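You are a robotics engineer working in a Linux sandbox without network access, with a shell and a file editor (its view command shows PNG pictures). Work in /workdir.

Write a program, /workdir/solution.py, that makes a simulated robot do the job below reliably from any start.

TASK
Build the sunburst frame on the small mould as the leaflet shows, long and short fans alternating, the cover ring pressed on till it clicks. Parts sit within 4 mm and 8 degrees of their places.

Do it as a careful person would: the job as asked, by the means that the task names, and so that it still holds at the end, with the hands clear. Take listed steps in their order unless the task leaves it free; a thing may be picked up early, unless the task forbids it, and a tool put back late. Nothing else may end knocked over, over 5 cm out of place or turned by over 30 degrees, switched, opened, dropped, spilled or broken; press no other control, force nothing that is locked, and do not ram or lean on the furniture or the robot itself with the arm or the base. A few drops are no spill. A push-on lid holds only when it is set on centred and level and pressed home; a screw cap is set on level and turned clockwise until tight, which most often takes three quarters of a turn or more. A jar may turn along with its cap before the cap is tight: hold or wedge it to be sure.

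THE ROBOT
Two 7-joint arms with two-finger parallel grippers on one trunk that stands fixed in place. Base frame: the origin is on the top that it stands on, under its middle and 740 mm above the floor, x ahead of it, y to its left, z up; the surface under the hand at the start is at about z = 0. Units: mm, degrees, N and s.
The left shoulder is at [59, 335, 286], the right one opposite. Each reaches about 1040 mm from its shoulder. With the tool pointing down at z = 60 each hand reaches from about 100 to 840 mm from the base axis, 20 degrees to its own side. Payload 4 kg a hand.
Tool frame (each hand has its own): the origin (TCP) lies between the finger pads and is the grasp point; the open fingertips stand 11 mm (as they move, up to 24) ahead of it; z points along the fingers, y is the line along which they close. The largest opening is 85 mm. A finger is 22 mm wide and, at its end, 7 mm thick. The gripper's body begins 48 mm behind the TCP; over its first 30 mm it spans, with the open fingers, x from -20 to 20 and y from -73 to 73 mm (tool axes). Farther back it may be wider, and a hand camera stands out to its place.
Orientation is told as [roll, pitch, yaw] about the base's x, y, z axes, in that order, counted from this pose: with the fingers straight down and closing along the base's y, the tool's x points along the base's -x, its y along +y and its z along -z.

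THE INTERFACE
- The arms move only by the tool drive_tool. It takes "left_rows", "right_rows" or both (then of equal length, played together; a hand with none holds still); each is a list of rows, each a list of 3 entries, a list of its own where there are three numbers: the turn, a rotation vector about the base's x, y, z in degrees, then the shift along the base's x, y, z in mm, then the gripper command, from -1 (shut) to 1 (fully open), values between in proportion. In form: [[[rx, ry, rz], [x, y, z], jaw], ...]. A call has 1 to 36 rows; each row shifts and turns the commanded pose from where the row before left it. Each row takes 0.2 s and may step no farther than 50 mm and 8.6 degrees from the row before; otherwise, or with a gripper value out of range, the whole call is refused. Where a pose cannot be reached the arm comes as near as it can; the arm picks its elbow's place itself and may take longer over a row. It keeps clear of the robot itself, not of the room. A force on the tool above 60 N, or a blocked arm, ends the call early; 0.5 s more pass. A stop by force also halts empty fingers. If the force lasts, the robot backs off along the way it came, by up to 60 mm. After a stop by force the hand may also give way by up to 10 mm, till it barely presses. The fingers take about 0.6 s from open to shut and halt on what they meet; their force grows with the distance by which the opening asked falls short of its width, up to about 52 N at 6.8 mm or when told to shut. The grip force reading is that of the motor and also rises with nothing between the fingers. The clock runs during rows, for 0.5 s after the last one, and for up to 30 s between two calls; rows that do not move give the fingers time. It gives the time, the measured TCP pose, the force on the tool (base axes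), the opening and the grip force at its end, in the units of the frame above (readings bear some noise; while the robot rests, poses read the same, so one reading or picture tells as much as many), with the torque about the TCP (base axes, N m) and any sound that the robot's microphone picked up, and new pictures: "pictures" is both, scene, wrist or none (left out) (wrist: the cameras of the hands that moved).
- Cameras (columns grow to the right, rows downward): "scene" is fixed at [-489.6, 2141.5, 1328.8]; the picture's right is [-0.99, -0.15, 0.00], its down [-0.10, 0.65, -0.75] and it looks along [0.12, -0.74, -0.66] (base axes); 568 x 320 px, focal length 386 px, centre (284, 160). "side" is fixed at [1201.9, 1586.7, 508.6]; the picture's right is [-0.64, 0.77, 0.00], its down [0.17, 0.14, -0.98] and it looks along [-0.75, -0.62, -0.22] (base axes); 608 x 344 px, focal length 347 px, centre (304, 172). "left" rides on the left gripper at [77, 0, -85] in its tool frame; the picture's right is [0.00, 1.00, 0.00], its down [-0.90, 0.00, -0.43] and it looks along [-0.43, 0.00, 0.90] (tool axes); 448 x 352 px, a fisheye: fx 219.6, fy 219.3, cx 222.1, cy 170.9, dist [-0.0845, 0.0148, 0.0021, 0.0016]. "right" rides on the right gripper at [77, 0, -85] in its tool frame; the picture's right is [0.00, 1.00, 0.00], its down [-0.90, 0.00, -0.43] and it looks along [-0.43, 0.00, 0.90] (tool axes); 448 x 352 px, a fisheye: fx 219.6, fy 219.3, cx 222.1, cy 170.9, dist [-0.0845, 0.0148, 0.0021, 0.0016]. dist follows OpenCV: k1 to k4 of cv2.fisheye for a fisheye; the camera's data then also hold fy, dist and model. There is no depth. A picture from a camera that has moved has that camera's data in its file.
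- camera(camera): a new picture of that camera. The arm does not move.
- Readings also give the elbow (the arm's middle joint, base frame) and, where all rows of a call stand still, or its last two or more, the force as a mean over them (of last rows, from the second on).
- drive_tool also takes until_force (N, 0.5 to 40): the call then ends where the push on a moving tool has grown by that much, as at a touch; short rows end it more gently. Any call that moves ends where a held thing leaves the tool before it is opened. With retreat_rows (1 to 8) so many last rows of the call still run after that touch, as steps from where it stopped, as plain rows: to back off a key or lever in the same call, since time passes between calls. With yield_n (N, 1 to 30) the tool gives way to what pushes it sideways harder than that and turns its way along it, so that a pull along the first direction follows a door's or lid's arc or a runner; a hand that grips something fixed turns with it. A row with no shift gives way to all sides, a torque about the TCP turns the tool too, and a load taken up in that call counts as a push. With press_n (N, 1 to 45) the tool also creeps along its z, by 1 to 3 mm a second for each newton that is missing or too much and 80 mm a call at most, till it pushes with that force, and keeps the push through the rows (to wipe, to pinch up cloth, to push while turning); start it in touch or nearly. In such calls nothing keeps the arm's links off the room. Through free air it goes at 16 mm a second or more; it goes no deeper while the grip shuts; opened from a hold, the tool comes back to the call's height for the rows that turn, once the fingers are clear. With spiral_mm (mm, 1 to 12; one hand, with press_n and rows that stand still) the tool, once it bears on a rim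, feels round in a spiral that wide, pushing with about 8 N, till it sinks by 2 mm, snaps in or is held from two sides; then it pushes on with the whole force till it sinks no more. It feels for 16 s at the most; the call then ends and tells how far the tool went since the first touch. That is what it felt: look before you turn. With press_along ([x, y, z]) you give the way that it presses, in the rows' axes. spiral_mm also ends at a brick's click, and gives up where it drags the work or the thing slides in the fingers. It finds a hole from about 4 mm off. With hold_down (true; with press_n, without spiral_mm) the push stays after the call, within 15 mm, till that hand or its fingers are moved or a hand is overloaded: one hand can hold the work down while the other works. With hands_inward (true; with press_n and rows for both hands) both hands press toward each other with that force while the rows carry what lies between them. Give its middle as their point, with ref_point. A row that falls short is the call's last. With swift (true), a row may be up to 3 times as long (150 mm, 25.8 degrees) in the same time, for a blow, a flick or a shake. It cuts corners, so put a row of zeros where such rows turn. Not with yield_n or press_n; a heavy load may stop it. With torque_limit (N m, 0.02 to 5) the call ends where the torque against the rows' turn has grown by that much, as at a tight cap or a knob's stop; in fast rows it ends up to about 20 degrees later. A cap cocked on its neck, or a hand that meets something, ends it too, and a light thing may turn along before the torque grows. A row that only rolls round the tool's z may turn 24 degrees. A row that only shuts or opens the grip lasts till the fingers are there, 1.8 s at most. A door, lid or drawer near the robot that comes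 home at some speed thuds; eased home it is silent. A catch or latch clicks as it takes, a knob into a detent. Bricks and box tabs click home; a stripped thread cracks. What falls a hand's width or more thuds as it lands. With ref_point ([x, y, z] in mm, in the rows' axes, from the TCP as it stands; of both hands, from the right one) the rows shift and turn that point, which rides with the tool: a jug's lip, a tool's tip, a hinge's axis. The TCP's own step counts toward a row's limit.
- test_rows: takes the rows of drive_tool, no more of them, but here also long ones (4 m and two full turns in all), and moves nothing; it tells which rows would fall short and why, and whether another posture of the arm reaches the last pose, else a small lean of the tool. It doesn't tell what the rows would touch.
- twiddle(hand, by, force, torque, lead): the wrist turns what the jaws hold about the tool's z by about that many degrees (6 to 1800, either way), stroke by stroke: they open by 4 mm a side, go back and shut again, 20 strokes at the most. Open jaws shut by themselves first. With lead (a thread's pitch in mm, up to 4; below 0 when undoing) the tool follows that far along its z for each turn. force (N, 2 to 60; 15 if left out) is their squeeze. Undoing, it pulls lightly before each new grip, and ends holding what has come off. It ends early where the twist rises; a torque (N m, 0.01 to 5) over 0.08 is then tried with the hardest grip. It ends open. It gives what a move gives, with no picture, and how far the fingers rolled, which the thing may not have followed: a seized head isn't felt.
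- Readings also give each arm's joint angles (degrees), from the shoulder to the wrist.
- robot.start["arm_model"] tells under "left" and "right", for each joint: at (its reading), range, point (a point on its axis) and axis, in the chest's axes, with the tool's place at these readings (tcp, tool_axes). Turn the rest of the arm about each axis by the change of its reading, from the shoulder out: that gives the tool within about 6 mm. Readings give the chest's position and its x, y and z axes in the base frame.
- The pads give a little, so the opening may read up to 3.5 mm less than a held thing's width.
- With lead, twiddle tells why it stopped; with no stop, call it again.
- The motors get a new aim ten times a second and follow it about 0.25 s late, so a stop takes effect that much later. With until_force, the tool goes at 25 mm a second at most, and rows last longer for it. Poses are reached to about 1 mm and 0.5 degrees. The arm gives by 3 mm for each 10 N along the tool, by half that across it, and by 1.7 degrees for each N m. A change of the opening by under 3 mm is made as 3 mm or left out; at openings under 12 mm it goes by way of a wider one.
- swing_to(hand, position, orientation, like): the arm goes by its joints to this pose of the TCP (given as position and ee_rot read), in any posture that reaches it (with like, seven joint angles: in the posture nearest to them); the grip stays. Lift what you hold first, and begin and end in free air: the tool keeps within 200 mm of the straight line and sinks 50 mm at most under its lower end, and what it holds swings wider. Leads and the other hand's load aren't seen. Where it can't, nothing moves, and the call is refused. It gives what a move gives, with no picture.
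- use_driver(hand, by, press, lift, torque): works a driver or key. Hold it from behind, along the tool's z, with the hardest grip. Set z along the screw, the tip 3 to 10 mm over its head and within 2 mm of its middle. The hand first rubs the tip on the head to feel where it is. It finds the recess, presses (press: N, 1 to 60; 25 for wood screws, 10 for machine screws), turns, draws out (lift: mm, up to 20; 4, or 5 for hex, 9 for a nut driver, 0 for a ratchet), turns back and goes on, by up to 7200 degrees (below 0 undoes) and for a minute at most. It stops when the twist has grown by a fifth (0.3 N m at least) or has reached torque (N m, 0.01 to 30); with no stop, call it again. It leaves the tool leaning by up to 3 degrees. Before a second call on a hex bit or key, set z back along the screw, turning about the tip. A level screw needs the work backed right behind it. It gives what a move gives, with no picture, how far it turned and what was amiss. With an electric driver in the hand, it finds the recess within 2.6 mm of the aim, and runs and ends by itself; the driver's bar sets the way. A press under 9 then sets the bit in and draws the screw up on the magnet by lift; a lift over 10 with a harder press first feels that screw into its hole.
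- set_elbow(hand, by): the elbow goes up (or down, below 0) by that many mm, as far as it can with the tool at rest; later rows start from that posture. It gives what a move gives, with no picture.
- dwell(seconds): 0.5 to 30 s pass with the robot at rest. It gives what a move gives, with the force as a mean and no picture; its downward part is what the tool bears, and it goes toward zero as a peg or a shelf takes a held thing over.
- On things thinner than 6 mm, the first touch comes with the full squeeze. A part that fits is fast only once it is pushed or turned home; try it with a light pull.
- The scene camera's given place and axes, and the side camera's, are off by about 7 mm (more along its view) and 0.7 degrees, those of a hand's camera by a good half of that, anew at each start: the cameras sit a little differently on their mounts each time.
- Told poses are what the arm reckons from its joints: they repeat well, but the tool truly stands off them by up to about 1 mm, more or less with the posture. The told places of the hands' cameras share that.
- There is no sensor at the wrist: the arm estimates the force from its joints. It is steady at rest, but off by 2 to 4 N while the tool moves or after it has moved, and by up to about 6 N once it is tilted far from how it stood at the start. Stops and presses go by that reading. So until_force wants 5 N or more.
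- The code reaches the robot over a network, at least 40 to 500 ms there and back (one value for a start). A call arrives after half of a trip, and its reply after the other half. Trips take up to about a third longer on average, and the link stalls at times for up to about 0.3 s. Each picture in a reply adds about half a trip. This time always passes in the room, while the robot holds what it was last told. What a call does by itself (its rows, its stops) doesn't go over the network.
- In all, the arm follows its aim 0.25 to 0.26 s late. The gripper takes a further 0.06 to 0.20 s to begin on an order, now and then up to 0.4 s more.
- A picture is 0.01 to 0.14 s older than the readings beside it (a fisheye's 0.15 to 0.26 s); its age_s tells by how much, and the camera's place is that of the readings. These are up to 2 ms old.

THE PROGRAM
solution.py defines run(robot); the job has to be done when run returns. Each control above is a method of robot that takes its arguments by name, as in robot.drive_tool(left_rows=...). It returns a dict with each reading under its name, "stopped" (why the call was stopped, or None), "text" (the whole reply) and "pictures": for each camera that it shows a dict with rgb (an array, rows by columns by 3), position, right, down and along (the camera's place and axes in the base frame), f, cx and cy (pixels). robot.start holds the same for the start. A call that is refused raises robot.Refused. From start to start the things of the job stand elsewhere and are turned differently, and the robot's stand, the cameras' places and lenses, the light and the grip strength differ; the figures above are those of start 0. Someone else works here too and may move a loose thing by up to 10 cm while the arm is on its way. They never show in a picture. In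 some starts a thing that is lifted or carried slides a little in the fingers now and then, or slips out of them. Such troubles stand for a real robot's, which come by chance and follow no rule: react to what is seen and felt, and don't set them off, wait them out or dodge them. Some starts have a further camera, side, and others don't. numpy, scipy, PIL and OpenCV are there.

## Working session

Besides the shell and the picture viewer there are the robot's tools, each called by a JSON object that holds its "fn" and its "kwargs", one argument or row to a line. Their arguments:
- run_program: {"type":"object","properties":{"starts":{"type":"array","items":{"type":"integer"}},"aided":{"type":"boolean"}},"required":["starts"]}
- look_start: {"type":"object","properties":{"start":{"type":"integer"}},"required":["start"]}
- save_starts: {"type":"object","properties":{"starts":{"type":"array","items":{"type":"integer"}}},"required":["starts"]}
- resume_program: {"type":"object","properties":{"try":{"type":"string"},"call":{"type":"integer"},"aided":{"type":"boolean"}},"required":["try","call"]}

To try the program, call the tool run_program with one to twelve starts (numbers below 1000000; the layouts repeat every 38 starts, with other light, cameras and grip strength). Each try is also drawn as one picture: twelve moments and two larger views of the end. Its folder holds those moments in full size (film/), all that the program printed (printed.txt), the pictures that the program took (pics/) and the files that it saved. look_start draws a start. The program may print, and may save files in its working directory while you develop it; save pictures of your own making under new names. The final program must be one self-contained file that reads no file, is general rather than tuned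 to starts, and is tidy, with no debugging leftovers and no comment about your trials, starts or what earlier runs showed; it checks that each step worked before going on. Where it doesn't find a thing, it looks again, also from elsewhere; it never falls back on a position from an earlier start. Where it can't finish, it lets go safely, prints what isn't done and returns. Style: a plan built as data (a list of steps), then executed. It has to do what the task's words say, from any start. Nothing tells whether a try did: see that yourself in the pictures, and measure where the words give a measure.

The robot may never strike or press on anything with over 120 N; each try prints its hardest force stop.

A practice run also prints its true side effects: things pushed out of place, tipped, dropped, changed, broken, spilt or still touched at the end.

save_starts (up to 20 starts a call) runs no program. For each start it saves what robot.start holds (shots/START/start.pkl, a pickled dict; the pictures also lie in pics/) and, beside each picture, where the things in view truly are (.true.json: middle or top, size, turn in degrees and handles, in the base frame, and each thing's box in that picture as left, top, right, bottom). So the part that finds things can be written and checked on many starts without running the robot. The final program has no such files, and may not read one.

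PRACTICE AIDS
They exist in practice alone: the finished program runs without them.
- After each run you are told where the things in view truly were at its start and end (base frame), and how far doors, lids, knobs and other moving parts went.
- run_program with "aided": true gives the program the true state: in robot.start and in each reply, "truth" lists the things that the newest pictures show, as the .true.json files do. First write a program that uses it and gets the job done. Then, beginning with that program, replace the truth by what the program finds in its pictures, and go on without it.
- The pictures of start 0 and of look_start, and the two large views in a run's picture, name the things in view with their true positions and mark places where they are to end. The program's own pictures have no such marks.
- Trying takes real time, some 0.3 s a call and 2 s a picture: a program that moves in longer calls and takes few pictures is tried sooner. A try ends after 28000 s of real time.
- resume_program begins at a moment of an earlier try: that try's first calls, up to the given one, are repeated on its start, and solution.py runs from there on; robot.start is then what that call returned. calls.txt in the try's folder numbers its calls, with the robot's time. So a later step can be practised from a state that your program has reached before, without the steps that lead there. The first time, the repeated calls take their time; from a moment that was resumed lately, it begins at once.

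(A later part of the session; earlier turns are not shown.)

{"fn": "run_program", "kwargs": {
  "starts": [66,42,45,10,13,38,2,3,5,6,26,31]
}}

```text
start 66: the program ran to its end; ended at 972 s after 572 calls; force stops 0; side effects: none; picture: runs/012_start66/film.png
truly, at the start (base frame, mm): outer hoop middle [686.0, -222.0, 15.0], turned 135.0 degrees; slotted ring middle [686.0, -222.0, 18.0], turned 135.0 degrees; long ray fan middle [432.0, 313.0, 22.0], turned 135.0 degrees; long ray fan middle [403.0, 283.0, 22.0], turned 135.0 degrees; long ray fan middle [373.0, 253.0, 22.0], turned 135.0 degrees; long ray fan middle [343.0, 224.0, 22.0], turned 135.0 degrees; long ray fan middle [314.0, 194.0, 22.0], turned 135.0 degrees; long ray fan middle [284.0, 164.0, 22.0], turned 135.0 degrees; long ray fan middle [254.0, 135.0, 22.0], turned 135.0 degrees; long ray fan middle [225.0, 105.0, 22.0], turned 135.0 degrees; short ray fan middle [340.0, 405.0, 22.0], turned 135.0 degrees; short ray fan middle [311.0, 375.0, 22.0], turned 135.0 degrees; short ray fan middle [281.0, 345.0, 22.0], turned 135.0 degrees; short ray fan middle [251.0, 316.0, 22.0], turned 135.0 degrees; short ray fan middle [222.0, 286.0, 22.0], turned 135.0 degrees; short ray fan middle [192.0, 256.0, 22.0], turned 135.0 degrees
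truly, at the end (base frame, mm): outer hoop middle [478.0, 24.0, 60.0], turned 135.0 degrees; slotted ring middle [477.0, 26.0, 66.0], turned 133.0 degrees; long ray fan middle [377.0, 27.0, 68.0], turned -179.0 degrees; long ray fan middle [407.0, 97.0, 68.0], turned 136.0 degrees; long ray fan middle [477.0, -76.0, 68.0], turned -89.0 degrees; long ray fan middle [547.0, -47.0, 68.0], turned -46.0 degrees; long ray fan middle [402.0, -44.0, 68.0], turned -138.0 degrees; long ray fan middle [578.0, 24.0, 68.0], turned -1.0 degrees; long ray fan middle [550.0, 96.0, 68.0], turned 45.0 degrees; long ray fan middle [478.0, 127.0, 68.0], turned 91.0 degrees; short ray fan middle [393.0, 62.0, 68.0], turned 158.0 degrees; short ray fan middle [511.0, -58.0, 68.0], turned -67.0 degrees; short ray fan middle [393.0, -8.0, 68.0], turned -157.0 degrees; short ray fan middle [561.0, -12.0, 68.0], turned -25.0 degrees; short ray fan middle [438.0, -57.0, 68.0], turned -117.0 degrees; short ray fan middle [562.0, 58.0, 68.0], turned 20.0 degrees
The sunburst frame is built.

start 42: the program ran to its end; ended at 1264 s after 727 calls; force stops 0; side effects: none; picture: runs/012_start42/film.png
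truly, at the start (base frame, mm): outer hoop middle [528.0, -342.0, 15.0], turned 90.0 degrees; slotted ring middle [528.0, -342.0, 18.0], turned 90.0 degrees; long ray fan middle [727.0, 215.0, 22.0], turned 90.0 degrees; long ray fan middle [685.0, 215.0, 22.0], turned 90.0 degrees; long ray fan middle [643.0, 215.0, 22.0], turned 90.0 degrees; long ray fan middle [601.0, 215.0, 22.0], turned 90.0 degrees; long ray fan middle [559.0, 215.0, 22.0], turned 90.0 degrees; long ray fan middle [517.0, 215.0, 22.0], turned 90.0 degrees; long ray fan middle [475.0, 215.0, 22.0], turned 90.0 degrees; long ray fan middle [433.0, 215.0, 22.0], turned 90.0 degrees; short ray fan middle [727.0, 345.0, 22.0], turned 90.0 degrees; short ray fan middle [685.0, 345.0, 22.0], turned 90.0 degrees; short ray fan middle [643.0, 345.0, 22.0], turned 90.0 degrees; short ray fan middle [601.0, 345.0, 22.0], turned 90.0 degrees; short ray fan middle [559.0, 345.0, 22.0], turned 90.0 degrees; short ray fan middle [517.0, 345.0, 22.0], turned 90.0 degrees
truly, at the end (base frame, mm): outer hoop middle [555.0, -16.0, 60.0], turned 90.0 degrees; slotted ring middle [555.0, -21.0, 66.0], turned 94.0 degrees; long ray fan middle [478.0, 44.0, 68.0], turned 141.0 degrees; long ray fan middle [546.0, 82.0, 68.0], turned 96.0 degrees; long ray fan middle [452.0, -29.0, 68.0], turned -175.0 degrees; long ray fan middle [490.0, -99.0, 68.0], turned -129.0 degrees; long ray fan middle [564.0, -120.0, 68.0], turned -84.0 degrees; long ray fan middle [632.0, -85.0, 68.0], turned -39.0 degrees; long ray fan middle [622.0, 55.0, 68.0], turned 47.0 degrees; long ray fan middle [655.0, -15.0, 68.0], turned 2.0 degrees; short ray fan middle [514.0, 61.0, 68.0], turned 116.0 degrees; short ray fan middle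 [685.0, 345.0, 22.0], turned 90.0 degrees; short ray fan middle [463.0, 8.0, 68.0], turned 163.0 degrees; short ray fan middle [601.0, 345.0, 22.0], turned 90.0 degrees; short ray fan middle [559.0, 346.0, 22.0], turned 90.0 degrees; short ray fan middle [517.0, 345.0, 22.0], turned 90.0 degrees
Stopped: the short fan did not go into its place. Not done: lay a short fan in slot 3; lay a short fan in slot 5; lay a short fan in slot 7; lay a short fan in slot 9; lay a short fan in slot 11; lay a short fan in slot 13; lay a short fan in slot 15; keep the fans uncovered; check the fans; set the cover ring on; press the cover ring till it clicks; check the frame

start 45: the program ran to its end; ended at 1528 s after 722 calls; force stops 0; side effects: none; picture: runs/012_start45/film.png
truly, at the start (base frame, mm): outer hoop middle [528.0, -342.0, 15.0], turned 90.0 degrees; slotted ring middle [528.0, -342.0, 18.0], turned 90.0 degrees; long ray fan middle [727.0, 216.0, 22.0], turned 90.0 degrees; long ray fan middle [685.0, 216.0, 22.0], turned 90.0 degrees; long ray fan middle [643.0, 216.0, 22.0], turned 90.0 degrees; long ray fan middle [601.0, 216.0, 22.0], turned 90.0 degrees; long ray fan middle [559.0, 216.0, 22.0], turned 90.0 degrees; long ray fan middle [517.0, 216.0, 22.0], turned 90.0 degrees; long ray fan middle [475.0, 216.0, 22.0], turned 90.0 degrees; long ray fan middle [433.0, 216.0, 22.0], turned 90.0 degrees; short ray fan middle [727.0, 346.0, 22.0], turned 90.0 degrees; short ray fan middle [685.0, 346.0, 22.0], turned 90.0 degrees; short ray fan middle [643.0, 346.0, 22.0], turned 90.0 degrees; short ray fan middle [601.0, 346.0, 22.0], turned 90.0 degrees; short ray fan middle [559.0, 346.0, 22.0], turned 90.0 degrees; short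 ray fan middle [517.0, 346.0, 22.0], turned 90.0 degrees
truly, at the end (base frame, mm): outer hoop middle [555.0, -21.0, 60.0], turned 90.0 degrees; slotted ring middle [554.0, -20.0, 66.0], turned 88.0 degrees; long ray fan middle [480.0, -88.0, 68.0], turned -138.0 degrees; long ray fan middle [454.0, -15.0, 68.0], turned 177.0 degrees; long ray fan middle [484.0, 54.0, 68.0], turned 134.0 degrees; long ray fan middle [557.0, 81.0, 68.0], turned 89.0 degrees; long ray fan middle [550.0, -120.0, 68.0], turned -93.0 degrees; long ray fan middle [627.0, 48.0, 68.0], turned 43.0 degrees; long ray fan middle [654.0, -24.0, 68.0], turned -3.0 degrees; long ray fan middle [622.0, -93.0, 68.0], turned -48.0 degrees; short ray fan middle [523.0, 65.0, 68.0], turned 111.0 degrees; short ray fan middle [637.0, -57.0, 68.0], turned -24.0 degrees; short ray fan middle [472.0, 17.0, 68.0], turned 157.0 degrees; short ray fan middle [639.0, 12.0, 68.0], turned 21.0 degrees; short ray fan middle [469.0, -52.0, 68.0], turned -159.0 degrees; short ray fan middle [516.0, -104.0, 68.0], turned -115.0 degrees
Stopped: out of place: short fan 9. Not done: check the frame

start 10: the program ran to its end; ended at 918 s after 497 calls; force stops 0; side effects: none; picture: runs/012_start10/film.png
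truly, at the start (base frame, mm): outer hoop middle [478.0, -342.0, 15.0], turned 90.0 degrees; slotted ring middle [478.0, -342.0, 18.0], turned 90.0 degrees; long ray fan middle [677.0, 215.0, 22.0], turned 90.0 degrees; long ray fan middle [635.0, 215.0, 22.0], turned 90.0 degrees; long ray fan middle [593.0, 215.0, 22.0], turned 90.0 degrees; long ray fan middle [551.0, 215.0, 22.0], turned 90.0 degrees; long ray fan middle [509.0, 215.0, 22.0], turned 90.0 degrees; long ray fan middle [467.0, 215.0, 22.0], turned 90.0 degrees; long ray fan middle [425.0, 215.0, 22.0], turned 90.0 degrees; long ray fan middle [383.0, 215.0, 22.0], turned 90.0 degrees; short ray fan middle [677.0, 345.0, 22.0], turned 90.0 degrees; short ray fan middle [635.0, 345.0, 22.0], turned 90.0 degrees; short ray fan middle [593.0, 345.0, 22.0], turned 90.0 degrees; short ray fan middle [551.0, 345.0, 22.0], turned 90.0 degrees; short ray fan middle [509.0, 345.0, 22.0], turned 90.0 degrees; short ray fan middle [467.0, 345.0, 22.0], turned 90.0 degrees
truly, at the end (base frame, mm): outer hoop middle [506.0, -22.0, 60.0], turned 90.0 degrees; slotted ring middle [504.0, -20.0, 66.0], turned 89.0 degrees; long ray fan middle [405.0, -19.0, 68.0], turned 180.0 degrees; long ray fan middle [434.0, 51.0, 68.0], turned 135.0 degrees; long ray fan middle [506.0, 82.0, 68.0], turned 90.0 degrees; long ray fan middle [433.0, -90.0, 68.0], turned -135.0 degrees; long ray fan middle [504.0, -121.0, 68.0], turned -89.0 degrees; long ray fan middle [574.0, -91.0, 68.0], turned -45.0 degrees; long ray fan middle [604.0, -22.0, 68.0], turned 0.0 degrees; long ray fan middle [576.0, 50.0, 68.0], turned 44.0 degrees; short ray fan middle [471.0, 65.0, 68.0], turned 111.0 degrees; short ray fan middle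 [420.0, -53.0, 68.0], turned -159.0 degrees; short ray fan middle [421.0, 16.0, 68.0], turned 156.0 degrees; short ray fan middle [538.0, -105.0, 68.0], turned -68.0 degrees; short ray fan middle [469.0, -103.0, 68.0], turned -113.0 degrees; short ray fan middle [589.0, -58.0, 68.0], turned -23.0 degrees
Stopped: the fingers did not get around the short fan. Not done: lay a short fan in slot 15; keep the fans uncovered; check the fans; set the cover ring on; press the cover ring till it clicks; check the frame

start 13: the program ran to its end; ended at 1263 s after 629 calls; force stops 0; side effects: none; picture: runs/012_start13/film.png
truly, at the start (base frame, mm): outer hoop middle [528.0, -342.0, 15.0], turned 90.0 degrees; slotted ring middle [528.0, -342.0, 18.0], turned 90.0 degrees; long ray fan middle [727.0, 216.0, 22.0], turned 90.0 degrees; long ray fan middle [685.0, 216.0, 22.0], turned 90.0 degrees; long ray fan middle [643.0, 216.0, 22.0], turned 90.0 degrees; long ray fan middle [601.0, 216.0, 22.0], turned 90.0 degrees; long ray fan middle [559.0, 216.0, 22.0], turned 90.0 degrees; long ray fan middle [517.0, 216.0, 22.0], turned 90.0 degrees; long ray fan middle [475.0, 216.0, 22.0], turned 90.0 degrees; long ray fan middle [433.0, 216.0, 22.0], turned 90.0 degrees; short ray fan middle [727.0, 346.0, 22.0], turned 90.0 degrees; short ray fan middle [685.0, 346.0, 22.0], turned 90.0 degrees; short ray fan middle [643.0, 346.0, 22.0], turned 90.0 degrees; short ray fan middle [601.0, 346.0, 22.0], turned 90.0 degrees; short ray fan middle [559.0, 346.0, 22.0], turned 90.0 degrees; short ray fan middle [517.0, 346.0, 22.0], turned 90.0 degrees
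truly, at the end (base frame, mm): outer hoop middle [555.0, -19.0, 60.0], turned 90.0 degrees; slotted ring middle [554.0, -19.0, 66.0], turned 91.0 degrees; long ray fan middle [627.0, -91.0, 68.0], turned -47.0 degrees; long ray fan middle [554.0, -121.0, 68.0], turned -92.0 degrees; long ray fan middle [483.0, -91.0, 68.0], turned -135.0 degrees; long ray fan middle [453.0, -19.0, 68.0], turned 178.0 degrees; long ray fan middle [483.0, 52.0, 68.0], turned 134.0 degrees; long ray fan middle [554.0, 81.0, 68.0], turned 88.0 degrees; long ray fan middle [655.0, -18.0, 68.0], turned 0.0 degrees; long ray fan middle [625.0, 52.0, 68.0], turned 44.0 degrees; short ray fan middle [639.0, -54.0, 68.0], turned -24.0 degrees; short ray fan middle [589.0, -102.0, 68.0], turned -69.0 degrees; short ray fan middle [521.0, -102.0, 68.0], turned -114.0 degrees; short ray fan middle [519.0, 66.0, 68.0], turned 111.0 degrees; short ray fan middle [471.0, -54.0, 68.0], turned -159.0 degrees; short ray fan middle [470.0, 16.0, 68.0], turned 156.0 degrees
Stopped: the fingers did not get around the short fan. Not done: lay a short fan in slot 15; keep the fans uncovered; check the fans; set the cover ring on; press the cover ring till it clicks; check the frame

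start 38: the program ran to its end; ended at 1049 s after 557 calls; force stops 0; side effects: none; picture: runs/012_start38/film.png
truly, at the start (base frame, mm): outer hoop middle [428.0, -392.0, 15.0], turned 90.0 degrees; slotted ring middle [428.0, -392.0, 18.0], turned 90.0 degrees; long ray fan middle [627.0, 166.0, 22.0], turned 90.0 degrees; long ray fan middle [585.0, 166.0, 22.0], turned 90.0 degrees; long ray fan middle [543.0, 166.0, 22.0], turned 90.0 degrees; long ray fan middle [501.0, 166.0, 22.0], turned 90.0 degrees; long ray fan middle [459.0, 166.0, 22.0], turned 90.0 degrees; long ray fan middle [417.0, 166.0, 22.0], turned 90.0 degrees; long ray fan middle [375.0, 166.0, 22.0], turned 90.0 degrees; long ray fan middle [333.0, 166.0, 22.0], turned 90.0 degrees; short ray fan middle [627.0, 296.0, 22.0], turned 90.0 degrees; short ray fan middle [585.0, 296.0, 22.0], turned 90.0 degrees; short ray fan middle [543.0, 296.0, 22.0], turned 90.0 degrees; short ray fan middle [501.0, 296.0, 22.0], turned 90.0 degrees; short ray fan middle [459.0, 296.0, 22.0], turned 90.0 degrees; short ray fan middle [417.0, 296.0, 22.0], turned 90.0 degrees
truly, at the end (base frame, mm): outer hoop middle [455.0, -70.0, 60.0], turned 89.0 degrees; slotted ring middle [455.0, -68.0, 66.0], turned 87.0 degrees; long ray fan middle [460.0, 32.0, 68.0], turned 87.0 degrees; long ray fan middle [354.0, -64.0, 68.0], turned 178.0 degrees; long ray fan middle [390.0, 7.0, 68.0], turned 130.0 degrees; long ray fan middle [381.0, -139.0, 68.0], turned -135.0 degrees; long ray fan middle [451.0, -171.0, 68.0], turned -92.0 degrees; long ray fan middle [522.0, -145.0, 68.0], turned -50.0 degrees; long ray fan middle [530.0, -3.0, 68.0], turned 40.0 degrees; long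 ray fan middle [556.0, -76.0, 68.0], turned -6.0 degrees; short ray fan middle [494.0, 12.0, 68.0], turned 64.0 degrees; short ray fan middle [374.0, -30.0, 68.0], turned 155.0 degrees; short ray fan middle [425.0, 17.0, 68.0], turned 109.0 degrees; short ray fan middle [370.0, -98.0, 68.0], turned -160.0 degrees; short ray fan middle [486.0, -156.0, 68.0], turned -70.0 degrees; short ray fan middle [417.0, -149.0, 68.0], turned -115.0 degrees
Stopped: out of place: short fan 15, short fan 3, short fan 5, short fan 7. Not done: check the frame

start 2: the program ran to its end; ended at 853 s after 430 calls; force stops 0; side effects: none; picture: runs/012_start2/film.png
truly, at the start (base frame, mm): outer hoop middle [528.0, -342.0, 15.0], turned 90.0 degrees; slotted ring middle [528.0, -342.0, 18.0], turned 90.0 degrees; long ray fan middle [727.0, 215.0, 22.0], turned 90.0 degrees; long ray fan middle [685.0, 215.0, 22.0], turned 90.0 degrees; long ray fan middle [643.0, 215.0, 22.0], turned 90.0 degrees; long ray fan middle [601.0, 215.0, 22.0], turned 90.0 degrees; long ray fan middle [559.0, 215.0, 22.0], turned 90.0 degrees; long ray fan middle [517.0, 215.0, 22.0], turned 90.0 degrees; long ray fan middle [475.0, 215.0, 22.0], turned 90.0 degrees; long ray fan middle [433.0, 215.0, 22.0], turned 90.0 degrees; short ray fan middle [727.0, 346.0, 22.0], turned 90.0 degrees; short ray fan middle [685.0, 346.0, 22.0], turned 90.0 degrees; short ray fan middle [643.0, 346.0, 22.0], turned 90.0 degrees; short ray fan middle [601.0, 345.0, 22.0], turned 90.0 degrees; short ray fan middle [559.0, 345.0, 22.0], turned 90.0 degrees; short ray fan middle [517.0, 345.0, 22.0], turned 90.0 degrees
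truly, at the end (base frame, mm): outer hoop middle [555.0, -20.0, 60.0], turned 90.0 degrees; slotted ring middle [561.0, -19.0, 70.0], turned 86.0 degrees; long ray fan middle [567.0, 82.0, 69.0], turned 88.0 degrees; long ray fan middle [493.0, 60.0, 69.0], turned 132.0 degrees; long ray fan middle [654.0, 215.0, 22.0], turned 87.0 degrees; long ray fan middle [605.0, 215.0, 22.0], turned 80.0 degrees; long ray fan middle [561.0, 212.0, 22.0], turned 86.0 degrees; long ray fan middle [523.0, 217.0, 22.0], turned 92.0 degrees; long ray fan middle [475.0, 215.0, 22.0], turned 90.0 degrees; long ray fan middle [433.0, 215.0, 22.0], turned 90.0 degrees; short ray fan middle [727.0, 346.0, 22.0], turned 90.0 degrees; short ray fan middle [685.0, 346.0, 22.0], turned 90.0 degrees; short ray fan middle [643.0, 346.0, 22.0], turned 90.0 degrees; short ray fan middle [517.0, 345.0, 22.0], turned 90.0 degrees; short ray fan middle [475.0, 345.0, 22.0], turned 90.0 degrees; short ray fan middle [433.0, 345.0, 22.0], turned 90.0 degrees
Stopped: fans have shifted. Not done: lay a long fan in slot 4; lay a long fan in slot 6; lay a long fan in slot 8; lay a long fan in slot 10; lay a long fan in slot 12; lay a long fan in slot 14; lay a short fan in slot 1; lay a short fan in slot 3; lay a short fan in slot 5; lay a short fan in slot 7; lay a short fan in slot 9; lay a short fan in slot 11; lay a short fan in slot 13; lay a short fan in slot 15; keep the fans uncovered; check the fans; set the cover ring on; press the cover ring till it clicks; check the frame

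start 3: the program ran to its end; ended at 840 s after 419 calls; force stops 0; side effects: none; picture: runs/012_start3/film.png
truly, at the start (base frame, mm): outer hoop middle [528.0, -292.0, 15.0], turned 90.0 degrees; slotted ring middle [528.0, -292.0, 18.0], turned 90.0 degrees; long ray fan middle [727.0, 266.0, 22.0], turned 90.0 degrees; long ray fan middle [685.0, 266.0, 22.0], turned 90.0 degrees; long ray fan middle [643.0, 266.0, 22.0], turned 90.0 degrees; long ray fan middle [601.0, 266.0, 22.0], turned 90.0 degrees; long ray fan middle [559.0, 266.0, 22.0], turned 90.0 degrees; long ray fan middle [517.0, 266.0, 22.0], turned 90.0 degrees; long ray fan middle [475.0, 266.0, 22.0], turned 90.0 degrees; long ray fan middle [433.0, 266.0, 22.0], turned 90.0 degrees; short ray fan middle [727.0, 396.0, 22.0], turned 90.0 degrees; short ray fan middle [685.0, 396.0, 22.0], turned 90.0 degrees; short ray fan middle [643.0, 396.0, 22.0], turned 90.0 degrees; short ray fan middle [601.0, 396.0, 22.0], turned 90.0 degrees; short ray fan middle [559.0, 396.0, 22.0], turned 90.0 degrees; short ray fan middle [517.0, 396.0, 22.0], turned 90.0 degrees
truly, at the end (base frame, mm): outer hoop middle [558.0, 31.0, 60.0], turned 90.0 degrees; slotted ring middle [555.0, 29.0, 66.0], turned 89.0 degrees; long ray fan middle [485.0, -42.0, 68.0], turned -133.0 degrees; long ray fan middle [453.0, 32.0, 68.0], turned 177.0 degrees; long ray fan middle [485.0, 101.0, 68.0], turned 135.0 degrees; long ray fan middle [557.0, 130.0, 68.0], turned 88.0 degrees; long ray fan middle [555.0, -70.0, 68.0], turned -89.0 degrees; long ray fan middle [627.0, -41.0, 68.0], turned -43.0 degrees; long ray fan middle [656.0, 29.0, 68.0], turned 1.0 degrees; long ray fan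 middle [628.0, 100.0, 68.0], turned 44.0 degrees; short ray fan middle [593.0, 114.0, 68.0], turned 65.0 degrees; short ray fan middle [520.0, -53.0, 68.0], turned -113.0 degrees; short ray fan middle [470.0, -5.0, 68.0], turned -158.0 degrees; short ray fan middle [590.0, -54.0, 68.0], turned -66.0 degrees; short ray fan middle [521.0, 113.0, 68.0], turned 112.0 degrees; short ray fan middle [641.0, 63.0, 68.0], turned 21.0 degrees
Stopped: out of place: long fan 10, short fan 15. Not done: check the frame

start 5: the program ran to its end; ended at 944 s after 502 calls; force stops 0; side effects: none; picture: runs/012_start5/film.png
truly, at the start (base frame, mm): outer hoop middle [528.0, -342.0, 15.0], turned 90.0 degrees; slotted ring middle [528.0, -342.0, 18.0], turned 90.0 degrees; long ray fan middle [727.0, 215.0, 22.0], turned 90.0 degrees; long ray fan middle [685.0, 215.0, 22.0], turned 90.0 degrees; long ray fan middle [643.0, 215.0, 22.0], turned 90.0 degrees; long ray fan middle [601.0, 215.0, 22.0], turned 90.0 degrees; long ray fan middle [559.0, 215.0, 22.0], turned 90.0 degrees; long ray fan middle [517.0, 215.0, 22.0], turned 90.0 degrees; long ray fan middle [475.0, 215.0, 22.0], turned 90.0 degrees; long ray fan middle [433.0, 215.0, 22.0], turned 90.0 degrees; short ray fan middle [727.0, 346.0, 22.0], turned 90.0 degrees; short ray fan middle [685.0, 346.0, 22.0], turned 90.0 degrees; short ray fan middle [643.0, 346.0, 22.0], turned 90.0 degrees; short ray fan middle [601.0, 345.0, 22.0], turned 90.0 degrees; short ray fan middle [559.0, 345.0, 22.0], turned 90.0 degrees; short ray fan middle [517.0, 345.0, 22.0], turned 90.0 degrees
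truly, at the end (base frame, mm): outer hoop middle [556.0, -21.0, 60.0], turned 90.0 degrees; slotted ring middle [556.0, -21.0, 66.0], turned 83.0 degrees; long ray fan middle [747.0, 211.0, 14.0], turned 40.0 degrees; long ray fan middle [689.0, 215.0, 22.0], turned 81.0 degrees; long ray fan middle [648.0, 214.0, 22.0], turned 79.0 degrees; long ray fan middle [493.0, 58.0, 68.0], turned 130.0 degrees; long ray fan middle [571.0, 82.0, 68.0], turned 81.0 degrees; long ray fan middle [546.0, 213.0, 22.0], turned 91.0 degrees; long ray fan middle [475.0, 215.0, 22.0], turned 90.0 degrees; long ray fan middle [433.0, 215.0, 22.0], turned 90.0 degrees; short ray fan middle [727.0, 346.0, 22.0], turned 90.0 degrees; short ray fan middle [685.0, 346.0, 22.0], turned 90.0 degrees; short ray fan middle [643.0, 346.0, 22.0], turned 90.0 degrees; short ray fan middle [601.0, 345.0, 22.0], turned 90.0 degrees; short ray fan middle [559.0, 345.0, 22.0], turned 90.0 degrees; short ray fan middle [517.0, 345.0, 22.0], turned 90.0 degrees
Stopped: fans have shifted. Not done: lay a long fan in slot 4; lay a long fan in slot 6; lay a long fan in slot 8; lay a long fan in slot 10; lay a long fan in slot 12; lay a long fan in slot 14; lay a short fan in slot 1; lay a short fan in slot 3; lay a short fan in slot 5; lay a short fan in slot 7; lay a short fan in slot 9; lay a short fan in slot 11; lay a short fan in slot 13; lay a short fan in slot 15; keep the fans uncovered; check the fans; set the cover ring on; press the cover ring till it clicks; check the frame

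start 6: the program ran to its end; ended at 490 s after 297 calls; force stops 0; side effects: sb long0 on the floor; picture: runs/012_start6/film.png
truly, at the start (base frame, mm): outer hoop middle [528.0, -342.0, 15.0], turned 90.0 degrees; slotted ring middle [528.0, -342.0, 18.0], turned 90.0 degrees; long ray fan middle [727.0, 215.0, 22.0], turned 90.0 degrees; long ray fan middle [685.0, 215.0, 22.0], turned 90.0 degrees; long ray fan middle [643.0, 215.0, 22.0], turned 90.0 degrees; long ray fan middle [601.0, 215.0, 22.0], turned 90.0 degrees; long ray fan middle [559.0, 215.0, 22.0], turned 90.0 degrees; long ray fan middle [517.0, 215.0, 22.0], turned 90.0 degrees; long ray fan middle [475.0, 215.0, 22.0], turned 90.0 degrees; long ray fan middle [433.0, 215.0, 22.0], turned 90.0 degrees; short ray fan middle [727.0, 346.0, 22.0], turned 90.0 degrees; short ray fan middle [685.0, 346.0, 22.0], turned 90.0 degrees; short ray fan middle [643.0, 346.0, 22.0], turned 90.0 degrees; short ray fan middle [601.0, 345.0, 22.0], turned 90.0 degrees; short ray fan middle [559.0, 345.0, 22.0], turned 90.0 degrees; short ray fan middle [517.0, 345.0, 22.0], turned 90.0 degrees
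truly, at the end (base frame, mm): outer hoop middle [556.0, -21.0, 60.0], turned 90.0 degrees; slotted ring middle [555.0, -20.0, 66.0], turned 90.0 degrees; long ray fan middle [863.0, 249.0, -734.0], turned -93.0 degrees; long ray fan middle [555.0, 85.0, 68.0], turned 90.0 degrees; long ray fan middle [651.0, 214.0, 22.0], turned 85.0 degrees; long ray fan middle [612.0, 213.0, 22.0], turned 86.0 degrees; long ray fan middle [571.0, 216.0, 22.0], turned 89.0 degrees; long ray fan middle [524.0, 216.0, 22.0], turned 90.0 degrees; long ray fan middle [475.0, 215.0, 22.0], turned 90.0 degrees; long ray fan middle [433.0, 215.0, 22.0], turned 90.0 degrees; short ray fan middle [727.0, 346.0, 22.0], turned 90.0 degrees; short ray fan middle [685.0, 346.0, 22.0], turned 90.0 degrees; short ray fan middle [643.0, 346.0, 22.0], turned 90.0 degrees; short ray fan middle [601.0, 345.0, 22.0], turned 90.0 degrees; short ray fan middle [559.0, 345.0, 22.0], turned 90.0 degrees; short ray fan middle [517.0, 345.0, 22.0], turned 90.0 degrees
Stopped: the long fan did not go into its place. Not done: lay a long fan in slot 0; lay a long fan in slot 2; lay a long fan in slot 4; lay a long fan in slot 6; lay a long fan in slot 8; lay a long fan in slot 10; lay a long fan in slot 12; lay a long fan in slot 14; lay a short fan in slot 1; lay a short fan in slot 3; lay a short fan in slot 5; lay a short fan in slot 7; lay a short fan in slot 9; lay a short fan in slot 11; lay a short fan in slot 13; lay a short fan in slot 15; keep the fans uncovered; check the fans; set the cover ring on; press the cover ring till it clicks; check the frame

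start 26: the program ran to its end; ended at 1692 s after 808 calls; force stops 0; side effects: none; picture: runs/012_start26/film.png
truly, at the start (base frame, mm): outer hoop middle [528.0, -342.0, 15.0], turned 90.0 degrees; slotted ring middle [528.0, -342.0, 18.0], turned 90.0 degrees; long ray fan middle [727.0, 216.0, 22.0], turned 90.0 degrees; long ray fan middle [685.0, 216.0, 22.0], turned 90.0 degrees; long ray fan middle [643.0, 216.0, 22.0], turned 90.0 degrees; long ray fan middle [601.0, 216.0, 22.0], turned 90.0 degrees; long ray fan middle [559.0, 216.0, 22.0], turned 90.0 degrees; long ray fan middle [517.0, 216.0, 22.0], turned 90.0 degrees; long ray fan middle [475.0, 216.0, 22.0], turned 90.0 degrees; long ray fan middle [433.0, 216.0, 22.0], turned 90.0 degrees; short ray fan middle [727.0, 346.0, 22.0], turned 90.0 degrees; short ray fan middle [685.0, 346.0, 22.0], turned 90.0 degrees; short ray fan middle [643.0, 346.0, 22.0], turned 90.0 degrees; short ray fan middle [601.0, 346.0, 22.0], turned 90.0 degrees; short ray fan middle [559.0, 346.0, 22.0], turned 90.0 degrees; short ray fan middle [517.0, 346.0, 22.0], turned 90.0 degrees
truly, at the end (base frame, mm): outer hoop middle [555.0, -19.0, 60.0], turned 90.0 degrees; slotted ring middle [554.0, -19.0, 66.0], turned 93.0 degrees; long ray fan middle [477.0, 48.0, 68.0], turned 140.0 degrees; long ray fan middle [546.0, 83.0, 68.0], turned 96.0 degrees; long ray fan middle [452.0, -26.0, 68.0], turned -176.0 degrees; long ray fan middle [487.0, -96.0, 68.0], turned -131.0 degrees; long ray fan middle [561.0, -121.0, 68.0], turned -85.0 degrees; long ray fan middle [631.0, -87.0, 68.0], turned -41.0 degrees; long ray fan middle [654.0, -12.0, 68.0], turned 5.0 degrees; long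 ray fan middle [620.0, 58.0, 68.0], turned 50.0 degrees; short ray fan middle [511.0, 65.0, 68.0], turned 118.0 degrees; short ray fan middle [636.0, 22.0, 68.0], turned 28.0 degrees; short ray fan middle [465.0, 11.0, 68.0], turned 162.0 degrees; short ray fan middle [521.0, -106.0, 68.0], turned -113.0 degrees; short ray fan middle [470.0, -60.0, 68.0], turned -153.0 degrees; short ray fan middle [596.0, -103.0, 68.0], turned -63.0 degrees
Stopped: no short fan was found. Not done: lay a short fan in slot 11; lay a short fan in slot 13; lay a short fan in slot 15; keep the fans uncovered; check the fans; set the cover ring on; press the cover ring till it clicks; check the frame

start 31: the program ran to its end; ended at 983 s after 556 calls; force stops 0; side effects: none; picture: runs/012_start31/film.png
truly, at the start (base frame, mm): outer hoop middle [478.0, -342.0, 15.0], turned 90.0 degrees; slotted ring middle [478.0, -342.0, 18.0], turned 90.0 degrees; long ray fan middle [677.0, 215.0, 22.0], turned 90.0 degrees; long ray fan middle [635.0, 215.0, 22.0], turned 90.0 degrees; long ray fan middle [593.0, 215.0, 22.0], turned 90.0 degrees; long ray fan middle [551.0, 215.0, 22.0], turned 90.0 degrees; long ray fan middle [509.0, 215.0, 22.0], turned 90.0 degrees; long ray fan middle [467.0, 215.0, 22.0], turned 90.0 degrees; long ray fan middle [425.0, 215.0, 22.0], turned 90.0 degrees; long ray fan middle [383.0, 215.0, 22.0], turned 90.0 degrees; short ray fan middle [677.0, 345.0, 22.0], turned 90.0 degrees; short ray fan middle [635.0, 345.0, 22.0], turned 90.0 degrees; short ray fan middle [593.0, 345.0, 22.0], turned 90.0 degrees; short ray fan middle [551.0, 345.0, 22.0], turned 90.0 degrees; short ray fan middle [509.0, 345.0, 22.0], turned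 90.0 degrees; short ray fan middle [467.0, 345.0, 22.0], turned 90.0 degrees
truly, at the end (base frame, mm): outer hoop middle [506.0, -19.0, 60.0], turned 90.0 degrees; slotted ring middle [506.0, -21.0, 66.0], turned 92.0 degrees; long ray fan middle [436.0, -93.0, 68.0], turned -134.0 degrees; long ray fan middle [403.0, -23.0, 68.0], turned -180.0 degrees; long ray fan middle [431.0, 50.0, 68.0], turned 136.0 degrees; long ray fan middle [503.0, 81.0, 68.0], turned 91.0 degrees; long ray fan middle [508.0, -121.0, 68.0], turned -89.0 degrees; long ray fan middle [579.0, -88.0, 68.0], turned -42.0 degrees; long ray fan middle [606.0, -19.0, 68.0], turned 0.0 degrees; long ray fan middle [575.0, 53.0, 68.0], turned 47.0 degrees; short ray fan middle [537.0, 64.0, 68.0], turned 70.0 degrees; short ray fan middle [589.0, 16.0, 68.0], turned 24.0 degrees; short ray fan middle [592.0, -55.0, 68.0], turned -22.0 degrees; short ray fan middle [543.0, -104.0, 68.0], turned -65.0 degrees; short ray fan middle [473.0, -107.0, 68.0], turned -112.0 degrees; short ray fan middle [422.0, -58.0, 68.0], turned -157.0 degrees
Stopped: out of place: long fan 4, short fan 9. Not done: check the frame
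```

```bash
cd /workdir && for s in 66 42 45 10 13 38 2 3 5 6 26 31; do echo "== $s"; grep -n "\*\* setback\|not seated\|heard" runs/012_start$s/log.txt | sed 's/stopped in row/row/; s/; the commanded.*{/ {/' | cut -c1-150 | awk '{$1=$1};1' | head -14; done
```

```text
== 66
182: ** setback the long fan did not go into its place
197: !! not seated long fan 4
256: ** setback the long fan did not go into its place
271: !! not seated long fan 4
524: !! not seated short fan 3
529: !! not seated short fan 3
534: !! not seated short fan 3
543: !! not seated short fan 3
546: ** setback the short fan does not sit in its place
745: !! not seated short fan 15
750: !! not seated short fan 15
755: !! not seated short fan 15
764: !! not seated short fan 15
767: ** setback the short fan does not sit in its place
== 42
67: ** setback the hoop did not go into its place
82: !! not seated hoop 0
98: ** setback row 4 (right hand): the held thing left the tool; the commanded pose is now the measured one
110: !! not seated hoop 0
365: ** setback the long fan did not go into its place
380: !! not seated long fan 12
487: !! not seated short fan 1
492: !! not seated short fan 1
497: !! not seated short fan 1
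506: !! not seated short fan 1
509: ** setback the short fan does not sit in its place
538: !! not seated short fan 1
543: !! not seated short fan 1
548: !! not seated short fan 1
== 45
57: ** setback row 4 (right hand): the held thing left the tool; the commanded pose is now the measured one
69: !! not seated hoop 0
245: ** setback the long fan did not go into its place
260: !! not seated long fan 6
340: !! not seated long fan 8
345: !! not seated long fan 8
350: !! not seated long fan 8
359: !! not seated long fan 8
362: ** setback the long fan does not sit in its place
451: !! not seated long fan 12
456: !! not seated long fan 12
461: !! not seated long fan 12
470: !! not seated long fan 12
473: ** setback the long fan does not sit in its place
== 10
379: !! not seated short fan 3
384: !! not seated short fan 3
389: !! not seated short fan 3
398: !! not seated short fan 3
401: ** setback the short fan does not sit in its place
552: !! not seated short fan 11
557: !! not seated short fan 11
562: !! not seated short fan 11
571: !! not seated short fan 11
574: ** setback the short fan does not sit in its place
643: ** setback the fingers did not get around the short fan
655: !! not seated short fan 15
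670: ** setback the fingers did not get around the short fan
683: !! not seated short fan 15
== 13
413: !! not seated short fan 5
418: !! not seated short fan 5
423: !! not seated short fan 5
432: !! not seated short fan 5
435: ** setback the short fan does not sit in its place
465: !! not seated short fan 5
470: !! not seated short fan 5
475: !! not seated short fan 5
484: !! not seated short fan 5
487: ** setback the short fan does not sit in its place
504: !! not seated short fan 5
507: ** setback the short fan was not where it had been seen
538: !! not seated short fan 5
543: !! not seated short fan 5
== 38
83: #58 t117 r n16 [454.1, -356.4, 130.6] [0.2, 0.0, -157.9] Fz 0.3 op 0.0 row 6 (right hand): the held thing left the tool {'heard': 'thud'}
84: ** setback row 6 (right hand): the held thing left the tool; the commanded pose is now the measured one
96: !! not seated slotted ring 0
295: ** setback the long fan did not go into its place
310: !! not seated long fan 10
619: ** setback the short fan did not go into its place
634: !! not seated short fan 11
775: !! not seated long fan 6
782: ** setback fans have shifted
794: ** setback the fingers did not get around the long fan
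833: !! not seated long fan 6
840: ** setback fans have shifted
869: ** setback the long fan did not go into its place
974: #547 t1025 r n10 press_n=25 [455.9, -68.9, 98.8] [-0.1, 0.0, -157.3] Fz 25.4 op 85.6 {'heard': 'snap'}
== 2
176: ** setback the long fan did not go into its place
191: !! not seated long fan 4
210: !! not seated long fan 2
213: ** setback fans have shifted
225: ** setback the fingers did not get around the long fan
257: ** setback the long fan did not go into its place
272: !! not seated long fan 4
291: !! not seated long fan 2
294: ** setback fans have shifted
306: ** setback the fingers did not get around the long fan
337: ** setback the long fan did not go into its place
352: !! not seated long fan 4
371: !! not seated long fan 2
374: ** setback fans have shifted
== 3
585: !! not seated long fan 0
595: ** setback fans have shifted
688: #409 t813 r n10 press_n=45 [555.9, 31.8, 99.6] [0.5, 0.5, -157.7] Fz 44.9 op 86.5 {'heard': 'snap'}
710: !! not seated long fan 10
720: !! not seated short fan 15
== 5
145: ** setback the long fan did not go into its place
160: !! not seated long fan 2
213: ** setback the long fan did not go into its place
228: !! not seated long fan 2
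310: ** setback the long fan did not go into its place
325: !! not seated long fan 4
343: !! not seated long fan 0
347: ** setback fans have shifted
359: ** setback the fingers did not get around the long fan
390: ** setback the long fan did not go into its place
405: !! not seated long fan 4
424: !! not seated long fan 2
427: ** setback fans have shifted
475: ** setback the long fan did not go into its place
== 6
67: ** setback the hoop did not go into its place
82: !! not seated hoop 0
171: ** setback the long fan did not go into its place
186: !! not seated long fan 0
203: !! not seated hoop 0
215: ** setback the fingers did not get around the long fan
227: !! not seated long fan 0
241: #150 t251 l n2 [692.7, 187.0, 35.4] [0.7, -2.4, 86.8] Fz 1.5 op 11.5 {'heard': 'thud'}
259: !! not seated long fan 0
264: !! not seated long fan 0
269: !! not seated long fan 0
278: !! not seated long fan 0
281: ** setback the long fan does not sit in its place
293: ** setback the fingers did not get around the long fan
== 26
85: !! not seated slotted ring 0
88: ** setback the slotted ring was not where it had been seen
405: ** setback the short fan did not go into its place
420: !! not seated short fan 3
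531: !! not seated short fan 7
536: !! not seated short fan 7
541: !! not seated short fan 7
550: !! not seated short fan 7
553: ** setback the short fan does not sit in its place
570: !! not seated short fan 7
573: ** setback the short fan was not where it had been seen
661: !! not seated short fan 11
666: !! not seated short fan 11
671: !! not seated short fan 11
== 31
333: ** setback the fingers did not get around the short fan
345: !! not seated short fan 1
378: !! not seated short fan 1
383: !! not seated short fan 1
388: !! not seated short fan 1
397: !! not seated short fan 1
400: ** setback the short fan does not sit in its place
464: !! not seated short fan 3
469: !! not seated short fan 3
474: !! not seated short fan 3
483: !! not seated short fan 3
486: ** setback the short fan does not sit in its place
663: !! not seated short fan 13
668: !! not seated short fan 13
```

```bash
cd /workdir && f(){ sed -n "$2p" runs/012_start$1/log.txt | sed 's/stopped in row/row/; s/(.* hand): the force on.*/TOUCH/' | cut -c1-170; echo; }; f 66 160,182; f 6 150,171; f 42 54,67; f 66 505,535
```

```text
  #105 camera {'camera': 'left'}
   measure find long fan [412.3 214.4 16.7 y135.2 t2.6] d [-0.5  0.2 -0.3] [-0.2 -2.6 -0.3] sup 0.97 0.96
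take long fan [412.3 214.4 16.7 y135.2 t2.6] [37.0 0.0 18.2 y180.0 t0.0]
  #106 t181 l n2 [386.6, 239.9, 69.0] [0.0, -2.4, 135.4] Fz 0.5 op 26.9  
  #107 t183 l n9 until_force=8 [386.3, 240.0, 36.3] [-0.4, -2.6, 135.3] Fz -0.6 op 26.9  
  #108 t184 l n2 [386.3, 239.9, 36.5] [-0.4, -2.6, 135.3] Fz -0.5 op 12.0  
  #109 t186 l n4 [387.0, 240.6, 48.9] [-0.4, -2.6, 135.4] Fz -2.9 op 11.5  
  #110 t188 l n8 [385.5, 240.8, 140.0] [-0.2, 0.0, 135.1] Fz 0.4 op 11.5  
put long fan 4 [37.3 -0.1 18.2 y-179.9 t0.2]
  #111 t192 l n14 [419.0, -33.9, 116.4] [-0.1, 0.0, -134.8] Fz 0.8 op 11.5  
  #112 camera {'camera': 'left'}
   measure track slotted ring [476.6 24.5 57.0 y135.4 t0.0] d [-0.1 -0.1  0. ] [0.  0.  0.1] sup 0.95
   measure in_hand long fan [451.0 -1.6 93.0 y-134.9 t7.4] d [-8.7 -0.   1.9] [ 0.  -7.4  0. ] sup 0.74
  #113 t193 l n2 [411.3, -41.8, 113.9] [-0.1, 7.3, -134.4] Fz 0.4 op 11.5  
  #114 t196 l n13 until_force=6 [411.6, -42.1, 89.3] [-0.2, 7.3, -134.4] Fz 1.6 op 11.5 row 12 TOUCH
  #115 t197 l n3 [410.7, -42.0, 115.0] [-0.1, 7.3, -134.4] Fz -1.6 op 11.5  
  #116 camera {'camera': 'left'}
   measure track slotted ring [476.6 24.1 57.0 y135.4 t0.0] d [-0.2  0.3  0. ] [ 0.  0. -0.] sup 0.97
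   measure in_hand long fan [448.3 -3.3 98.3 y-134.5 t0.0] d [-5.9 -0.1  0.7] [-0.1  0.1 -0. ] sup 0.79
  #117 t198 l n2 [406.8, -47.1, 112.8] [-0.1, 7.3, -134.9] Fz -0.4 op 11.5  
  #118 t201 l n13 until_force=6 [407.3, -47.0, 91.5] [-0.1, 7.3, -134.9] Fz 1.2 op 11.5 row 11 TOUCH
  #119 t202 l n3 [406.6, -46.4, 114.7] [-0.2, 7.3, -134.4] Fz -1.1 op 11.5  
  ** setback the long fan did not go into its place

   measure track slotted ring [554.4 -20.4 57.0 y-0.3 t0.0] d [-0.8  1.6  0. ] [ 0.  0. -0.] sup 0.97
find long fan 0
  #100 t162 r n18 [361.8, -484.6, 309.6] [-0.2, 0.2, 179.8] Fz 0.7 op 60.5  
  #101 t167 l n18 [558.1, 264.8, 137.1] [0.2, -0.1, 89.2] Fz 3.0 op 27.2  
  #102 camera {'camera': 'left'}
   detect long fan 0.97[608.5 151.8 17.7 y90.0 t0.0] 0.93[481.6 151.3 18.8 y90.3 t0.0] 0.93[523.9 151.6 18.3 y90.2 t0.0] 0.97[566.4 151.7 18.0 y90.2 t0.0] 0.95[439.3 151.
   measure far long fan [566.4 151.7 17.8 y90.3 t0.0] d [-7.6 -7.2 -4.1] [0.  0.  0.7] sup 0.97
  #103 t170 l n6 [565.2, 188.9, 71.4] [0.0, -0.3, 90.1] Fz 3.0 op 27.2  
  #104 camera {'camera': 'left'}
   measure find long fan [567.6 151.7 18.6 y90.7 t0.0] d [ 0.  -0.7  0.9] [0.  0.  0.4] sup 0.77 0.96
take long fan [567.6 151.7 18.6 y90.7 t0.0] [37.0 0.0 18.2 y180.0 t0.0]
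  #105 t171 l n2 [566.7, 188.6, 69.8] [0.3, 0.1, 90.7] Fz 3.4 op 27.2  
  #106 t173 l n9 until_force=8 [566.9, 188.4, 36.8] [0.3, 0.1, 90.6] Fz 3.7 op 27.2  
  #107 t174 l n2 [566.9, 188.4, 36.7] [-0.1, -0.2, 90.6] Fz 3.4 op 11.5  
  #108 t176 l n4 [566.4, 188.3, 48.6] [-0.1, -0.2, 90.6] Fz 1.1 op 11.5  
put long fan 0 [36.7 -0.2 17.9 y179.9 t0.2]
  #109 t178 l n10 [554.3, 61.0, 116.2] [-0.1, -0.2, 89.6] Fz 1.2 op 11.5  
  #110 camera {'camera': 'left'}
   measure track slotted ring [554.6 -20.6 57.0 y90.3 t0.0] d [-0.1 -0.2  0. ] [0.  0.  0.6] sup 0.12
   measure in_hand long fan [554.3 25.1 103.6 y89.7 t8.4] d [ 0.2 -0.  -2.6] [ 0.   8.4 -0. ] sup 0.58
  #111 t179 l n2 [554.4, 60.6, 115.7] [-0.1, -1.7, 89.6] Fz 2.3 op 11.5  
  ** setback the long fan did not go into its place

  #40 t84 r n4 [570.2, -443.9, 47.3] [0.0, 0.1, -157.8] Fz -1.6 op 12.0  
put hoop 0 [-0.5 -110.8 25.3 y22.2 t0.1]
  #41 t88 r n16 [597.1, -122.9, 108.9] [-0.1, 0.1, -157.7] Fz 0.3 op 12.0  
  #42 camera {'camera': 'right'}
   measure in_hand hoop [555.7 -20.7 83.9 y0.1 t4.2] d [ 1.1 -0.2  0.1] [-2.5  3.4  0.1] sup 0.66
  #43 t89 r n2 [594.6, -123.8, 105.6] [-0.8, 4.1, -157.8] Fz -1.2 op 12.0  
  #44 t92 r n13 until_force=6 [594.8, -124.1, 82.2] [-1.4, 3.9, -157.8] Fz 0.0 op 12.0 row 11 TOUCH
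  #45 t93 r n3 [594.3, -123.8, 107.0] [-0.8, 4.0, -157.8] Fz 0.0 op 12.0  
  #46 camera {'camera': 'right'}
   measure in_hand hoop [553.6 -21.6 85.1 y0.1 t0.0] d [-0.9 -1.   1.7] [ 0.3 -0.  -0. ] sup 0.61
  #47 t94 r n2 [596.0, -122.7, 103.8] [-0.8, 4.0, -157.8] Fz -0.2 op 12.0  
  #48 t97 r n13 until_force=6 [596.0, -122.8, 81.1] [-0.8, 3.8, -157.8] Fz 0.0 op 12.0 row 12 TOUCH
  #49 t98 r n3 [595.4, -123.3, 105.3] [-0.8, 4.3, -157.8] Fz -1.4 op 12.0  
  ** setback the hoop did not go into its place

  #309 t530 r n2 [289.0, 336.9, 73.1] [-0.1, -7.9, 134.7] Fz 1.4 op 27.2  
  #310 t533 r n9 until_force=8 [288.9, 336.5, 41.8] [-0.1, -7.9, 134.7] Fz 1.2 op 27.2  
  #311 t534 r n2 [288.9, 336.3, 41.8] [0.0, -8.4, 134.7] Fz 1.5 op 12.0  
  #312 t536 r n4 [289.2, 336.9, 53.3] [0.0, -8.4, 134.7] Fz 0.1 op 12.0  
put short fan 3 [36.7 0.1 15.4 y179.9 t8.4]
  #313 t540 r n18 [402.8, -5.8, 119.0] [0.2, -8.5, -156.7] Fz 1.2 op 12.0  
  #314 camera {'camera': 'right'}
   measure track slotted ring [474.7 24.4 57.0 y135.8 t0.0] d [-0.   1.6  0. ] [0.  0.  0.2] sup 0.96
   measure in_hand short fan [440.5 10.2 92.5 y-156.6 t7.5] d [-7.4  0.   0. ] [-0.  -7.4 -0. ] sup 0.79
  #315 t541 r n2 [393.4, -10.7, 117.1] [-0.1, -1.0, -156.7] Fz 0.2 op 12.0  
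  #316 t544 r n13 until_force=6 [393.1, -10.6, 91.9] [-0.1, -1.1, -156.7] Fz 1.8 op 12.0 row 12 TOUCH
  #317 t545 r n2 [393.1, -10.6, 91.9] [-0.1, -1.1, -156.7] Fz 1.3 op 21.1  
  #318 t546 r n4 [392.9, -10.1, 112.2] [-0.1, -1.0, -156.7] Fz -0.4 op 21.1  
check short fan 3
  #319 t548 r n2 [392.8, -10.8, 137.4] [-0.1, -1.0, -156.7] Fz 0.3 op 21.1  
  #320 t549 r n4 [396.5, -8.8, 162.4] [0.1, 0.3, -156.7] Fz 0.9 op 60.5  
  #321 camera {'camera': 'right'}
   measure track slotted ring [474.9 24.2 57.0 y135.3 t0.0] d [-0.3  0.   0. ] [ 0.   0.  -0.6] sup 0.98
   measure sits short fan [424.8 3.5 69.6 y-157.4 t0.0] d [ 8.8 -0.4  1.6] [ 0.   0.  -0.1] sup 0.85
  !! not seated short fan 3
  #322 t551 r n9 [450.2, -57.4, 162.0] [0.3, -0.1, -106.8] Fz 0.8 op 60.5  
  #323 camera {'camera': 'right'}
   measure track slotted ring [475.0 23.3 57.0 y135.2 t0.0] d [-0.7  0.6  0. ] [ 0.   0.  -0.1] sup 0.96
   measure sits short fan [424.3 2.8 69.4 y-157.5 t0.0] d [ 9.3 -0.8  1.4] [ 0.   0.  -0.2] sup 0.88 0.94
  !! not seated short fan 3
  #324 t555 r n15 [398.8, 61.5, 161.8] [0.1, -0.2, 153.3] Fz -0.5 op 60.5  
  #325 camera {'camera': 'right'}
   measure track slotted ring [474.8 24.3 57.0 y135.3 t0.0] d [ 0.8 -0.6  0. ] [0.  0.  0.2] sup 0.97
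   measure sits short fan [424.3 3.1 69.3 y-157.3 t0.0] d [ 9.5 -0.2  1.3] [ 0.   0.  -0.1] sup 0.87 0.96 0.87
  !! not seated short fan 3
comb short fan 3 [391.15337942 -10.93042082  68.        ]
```

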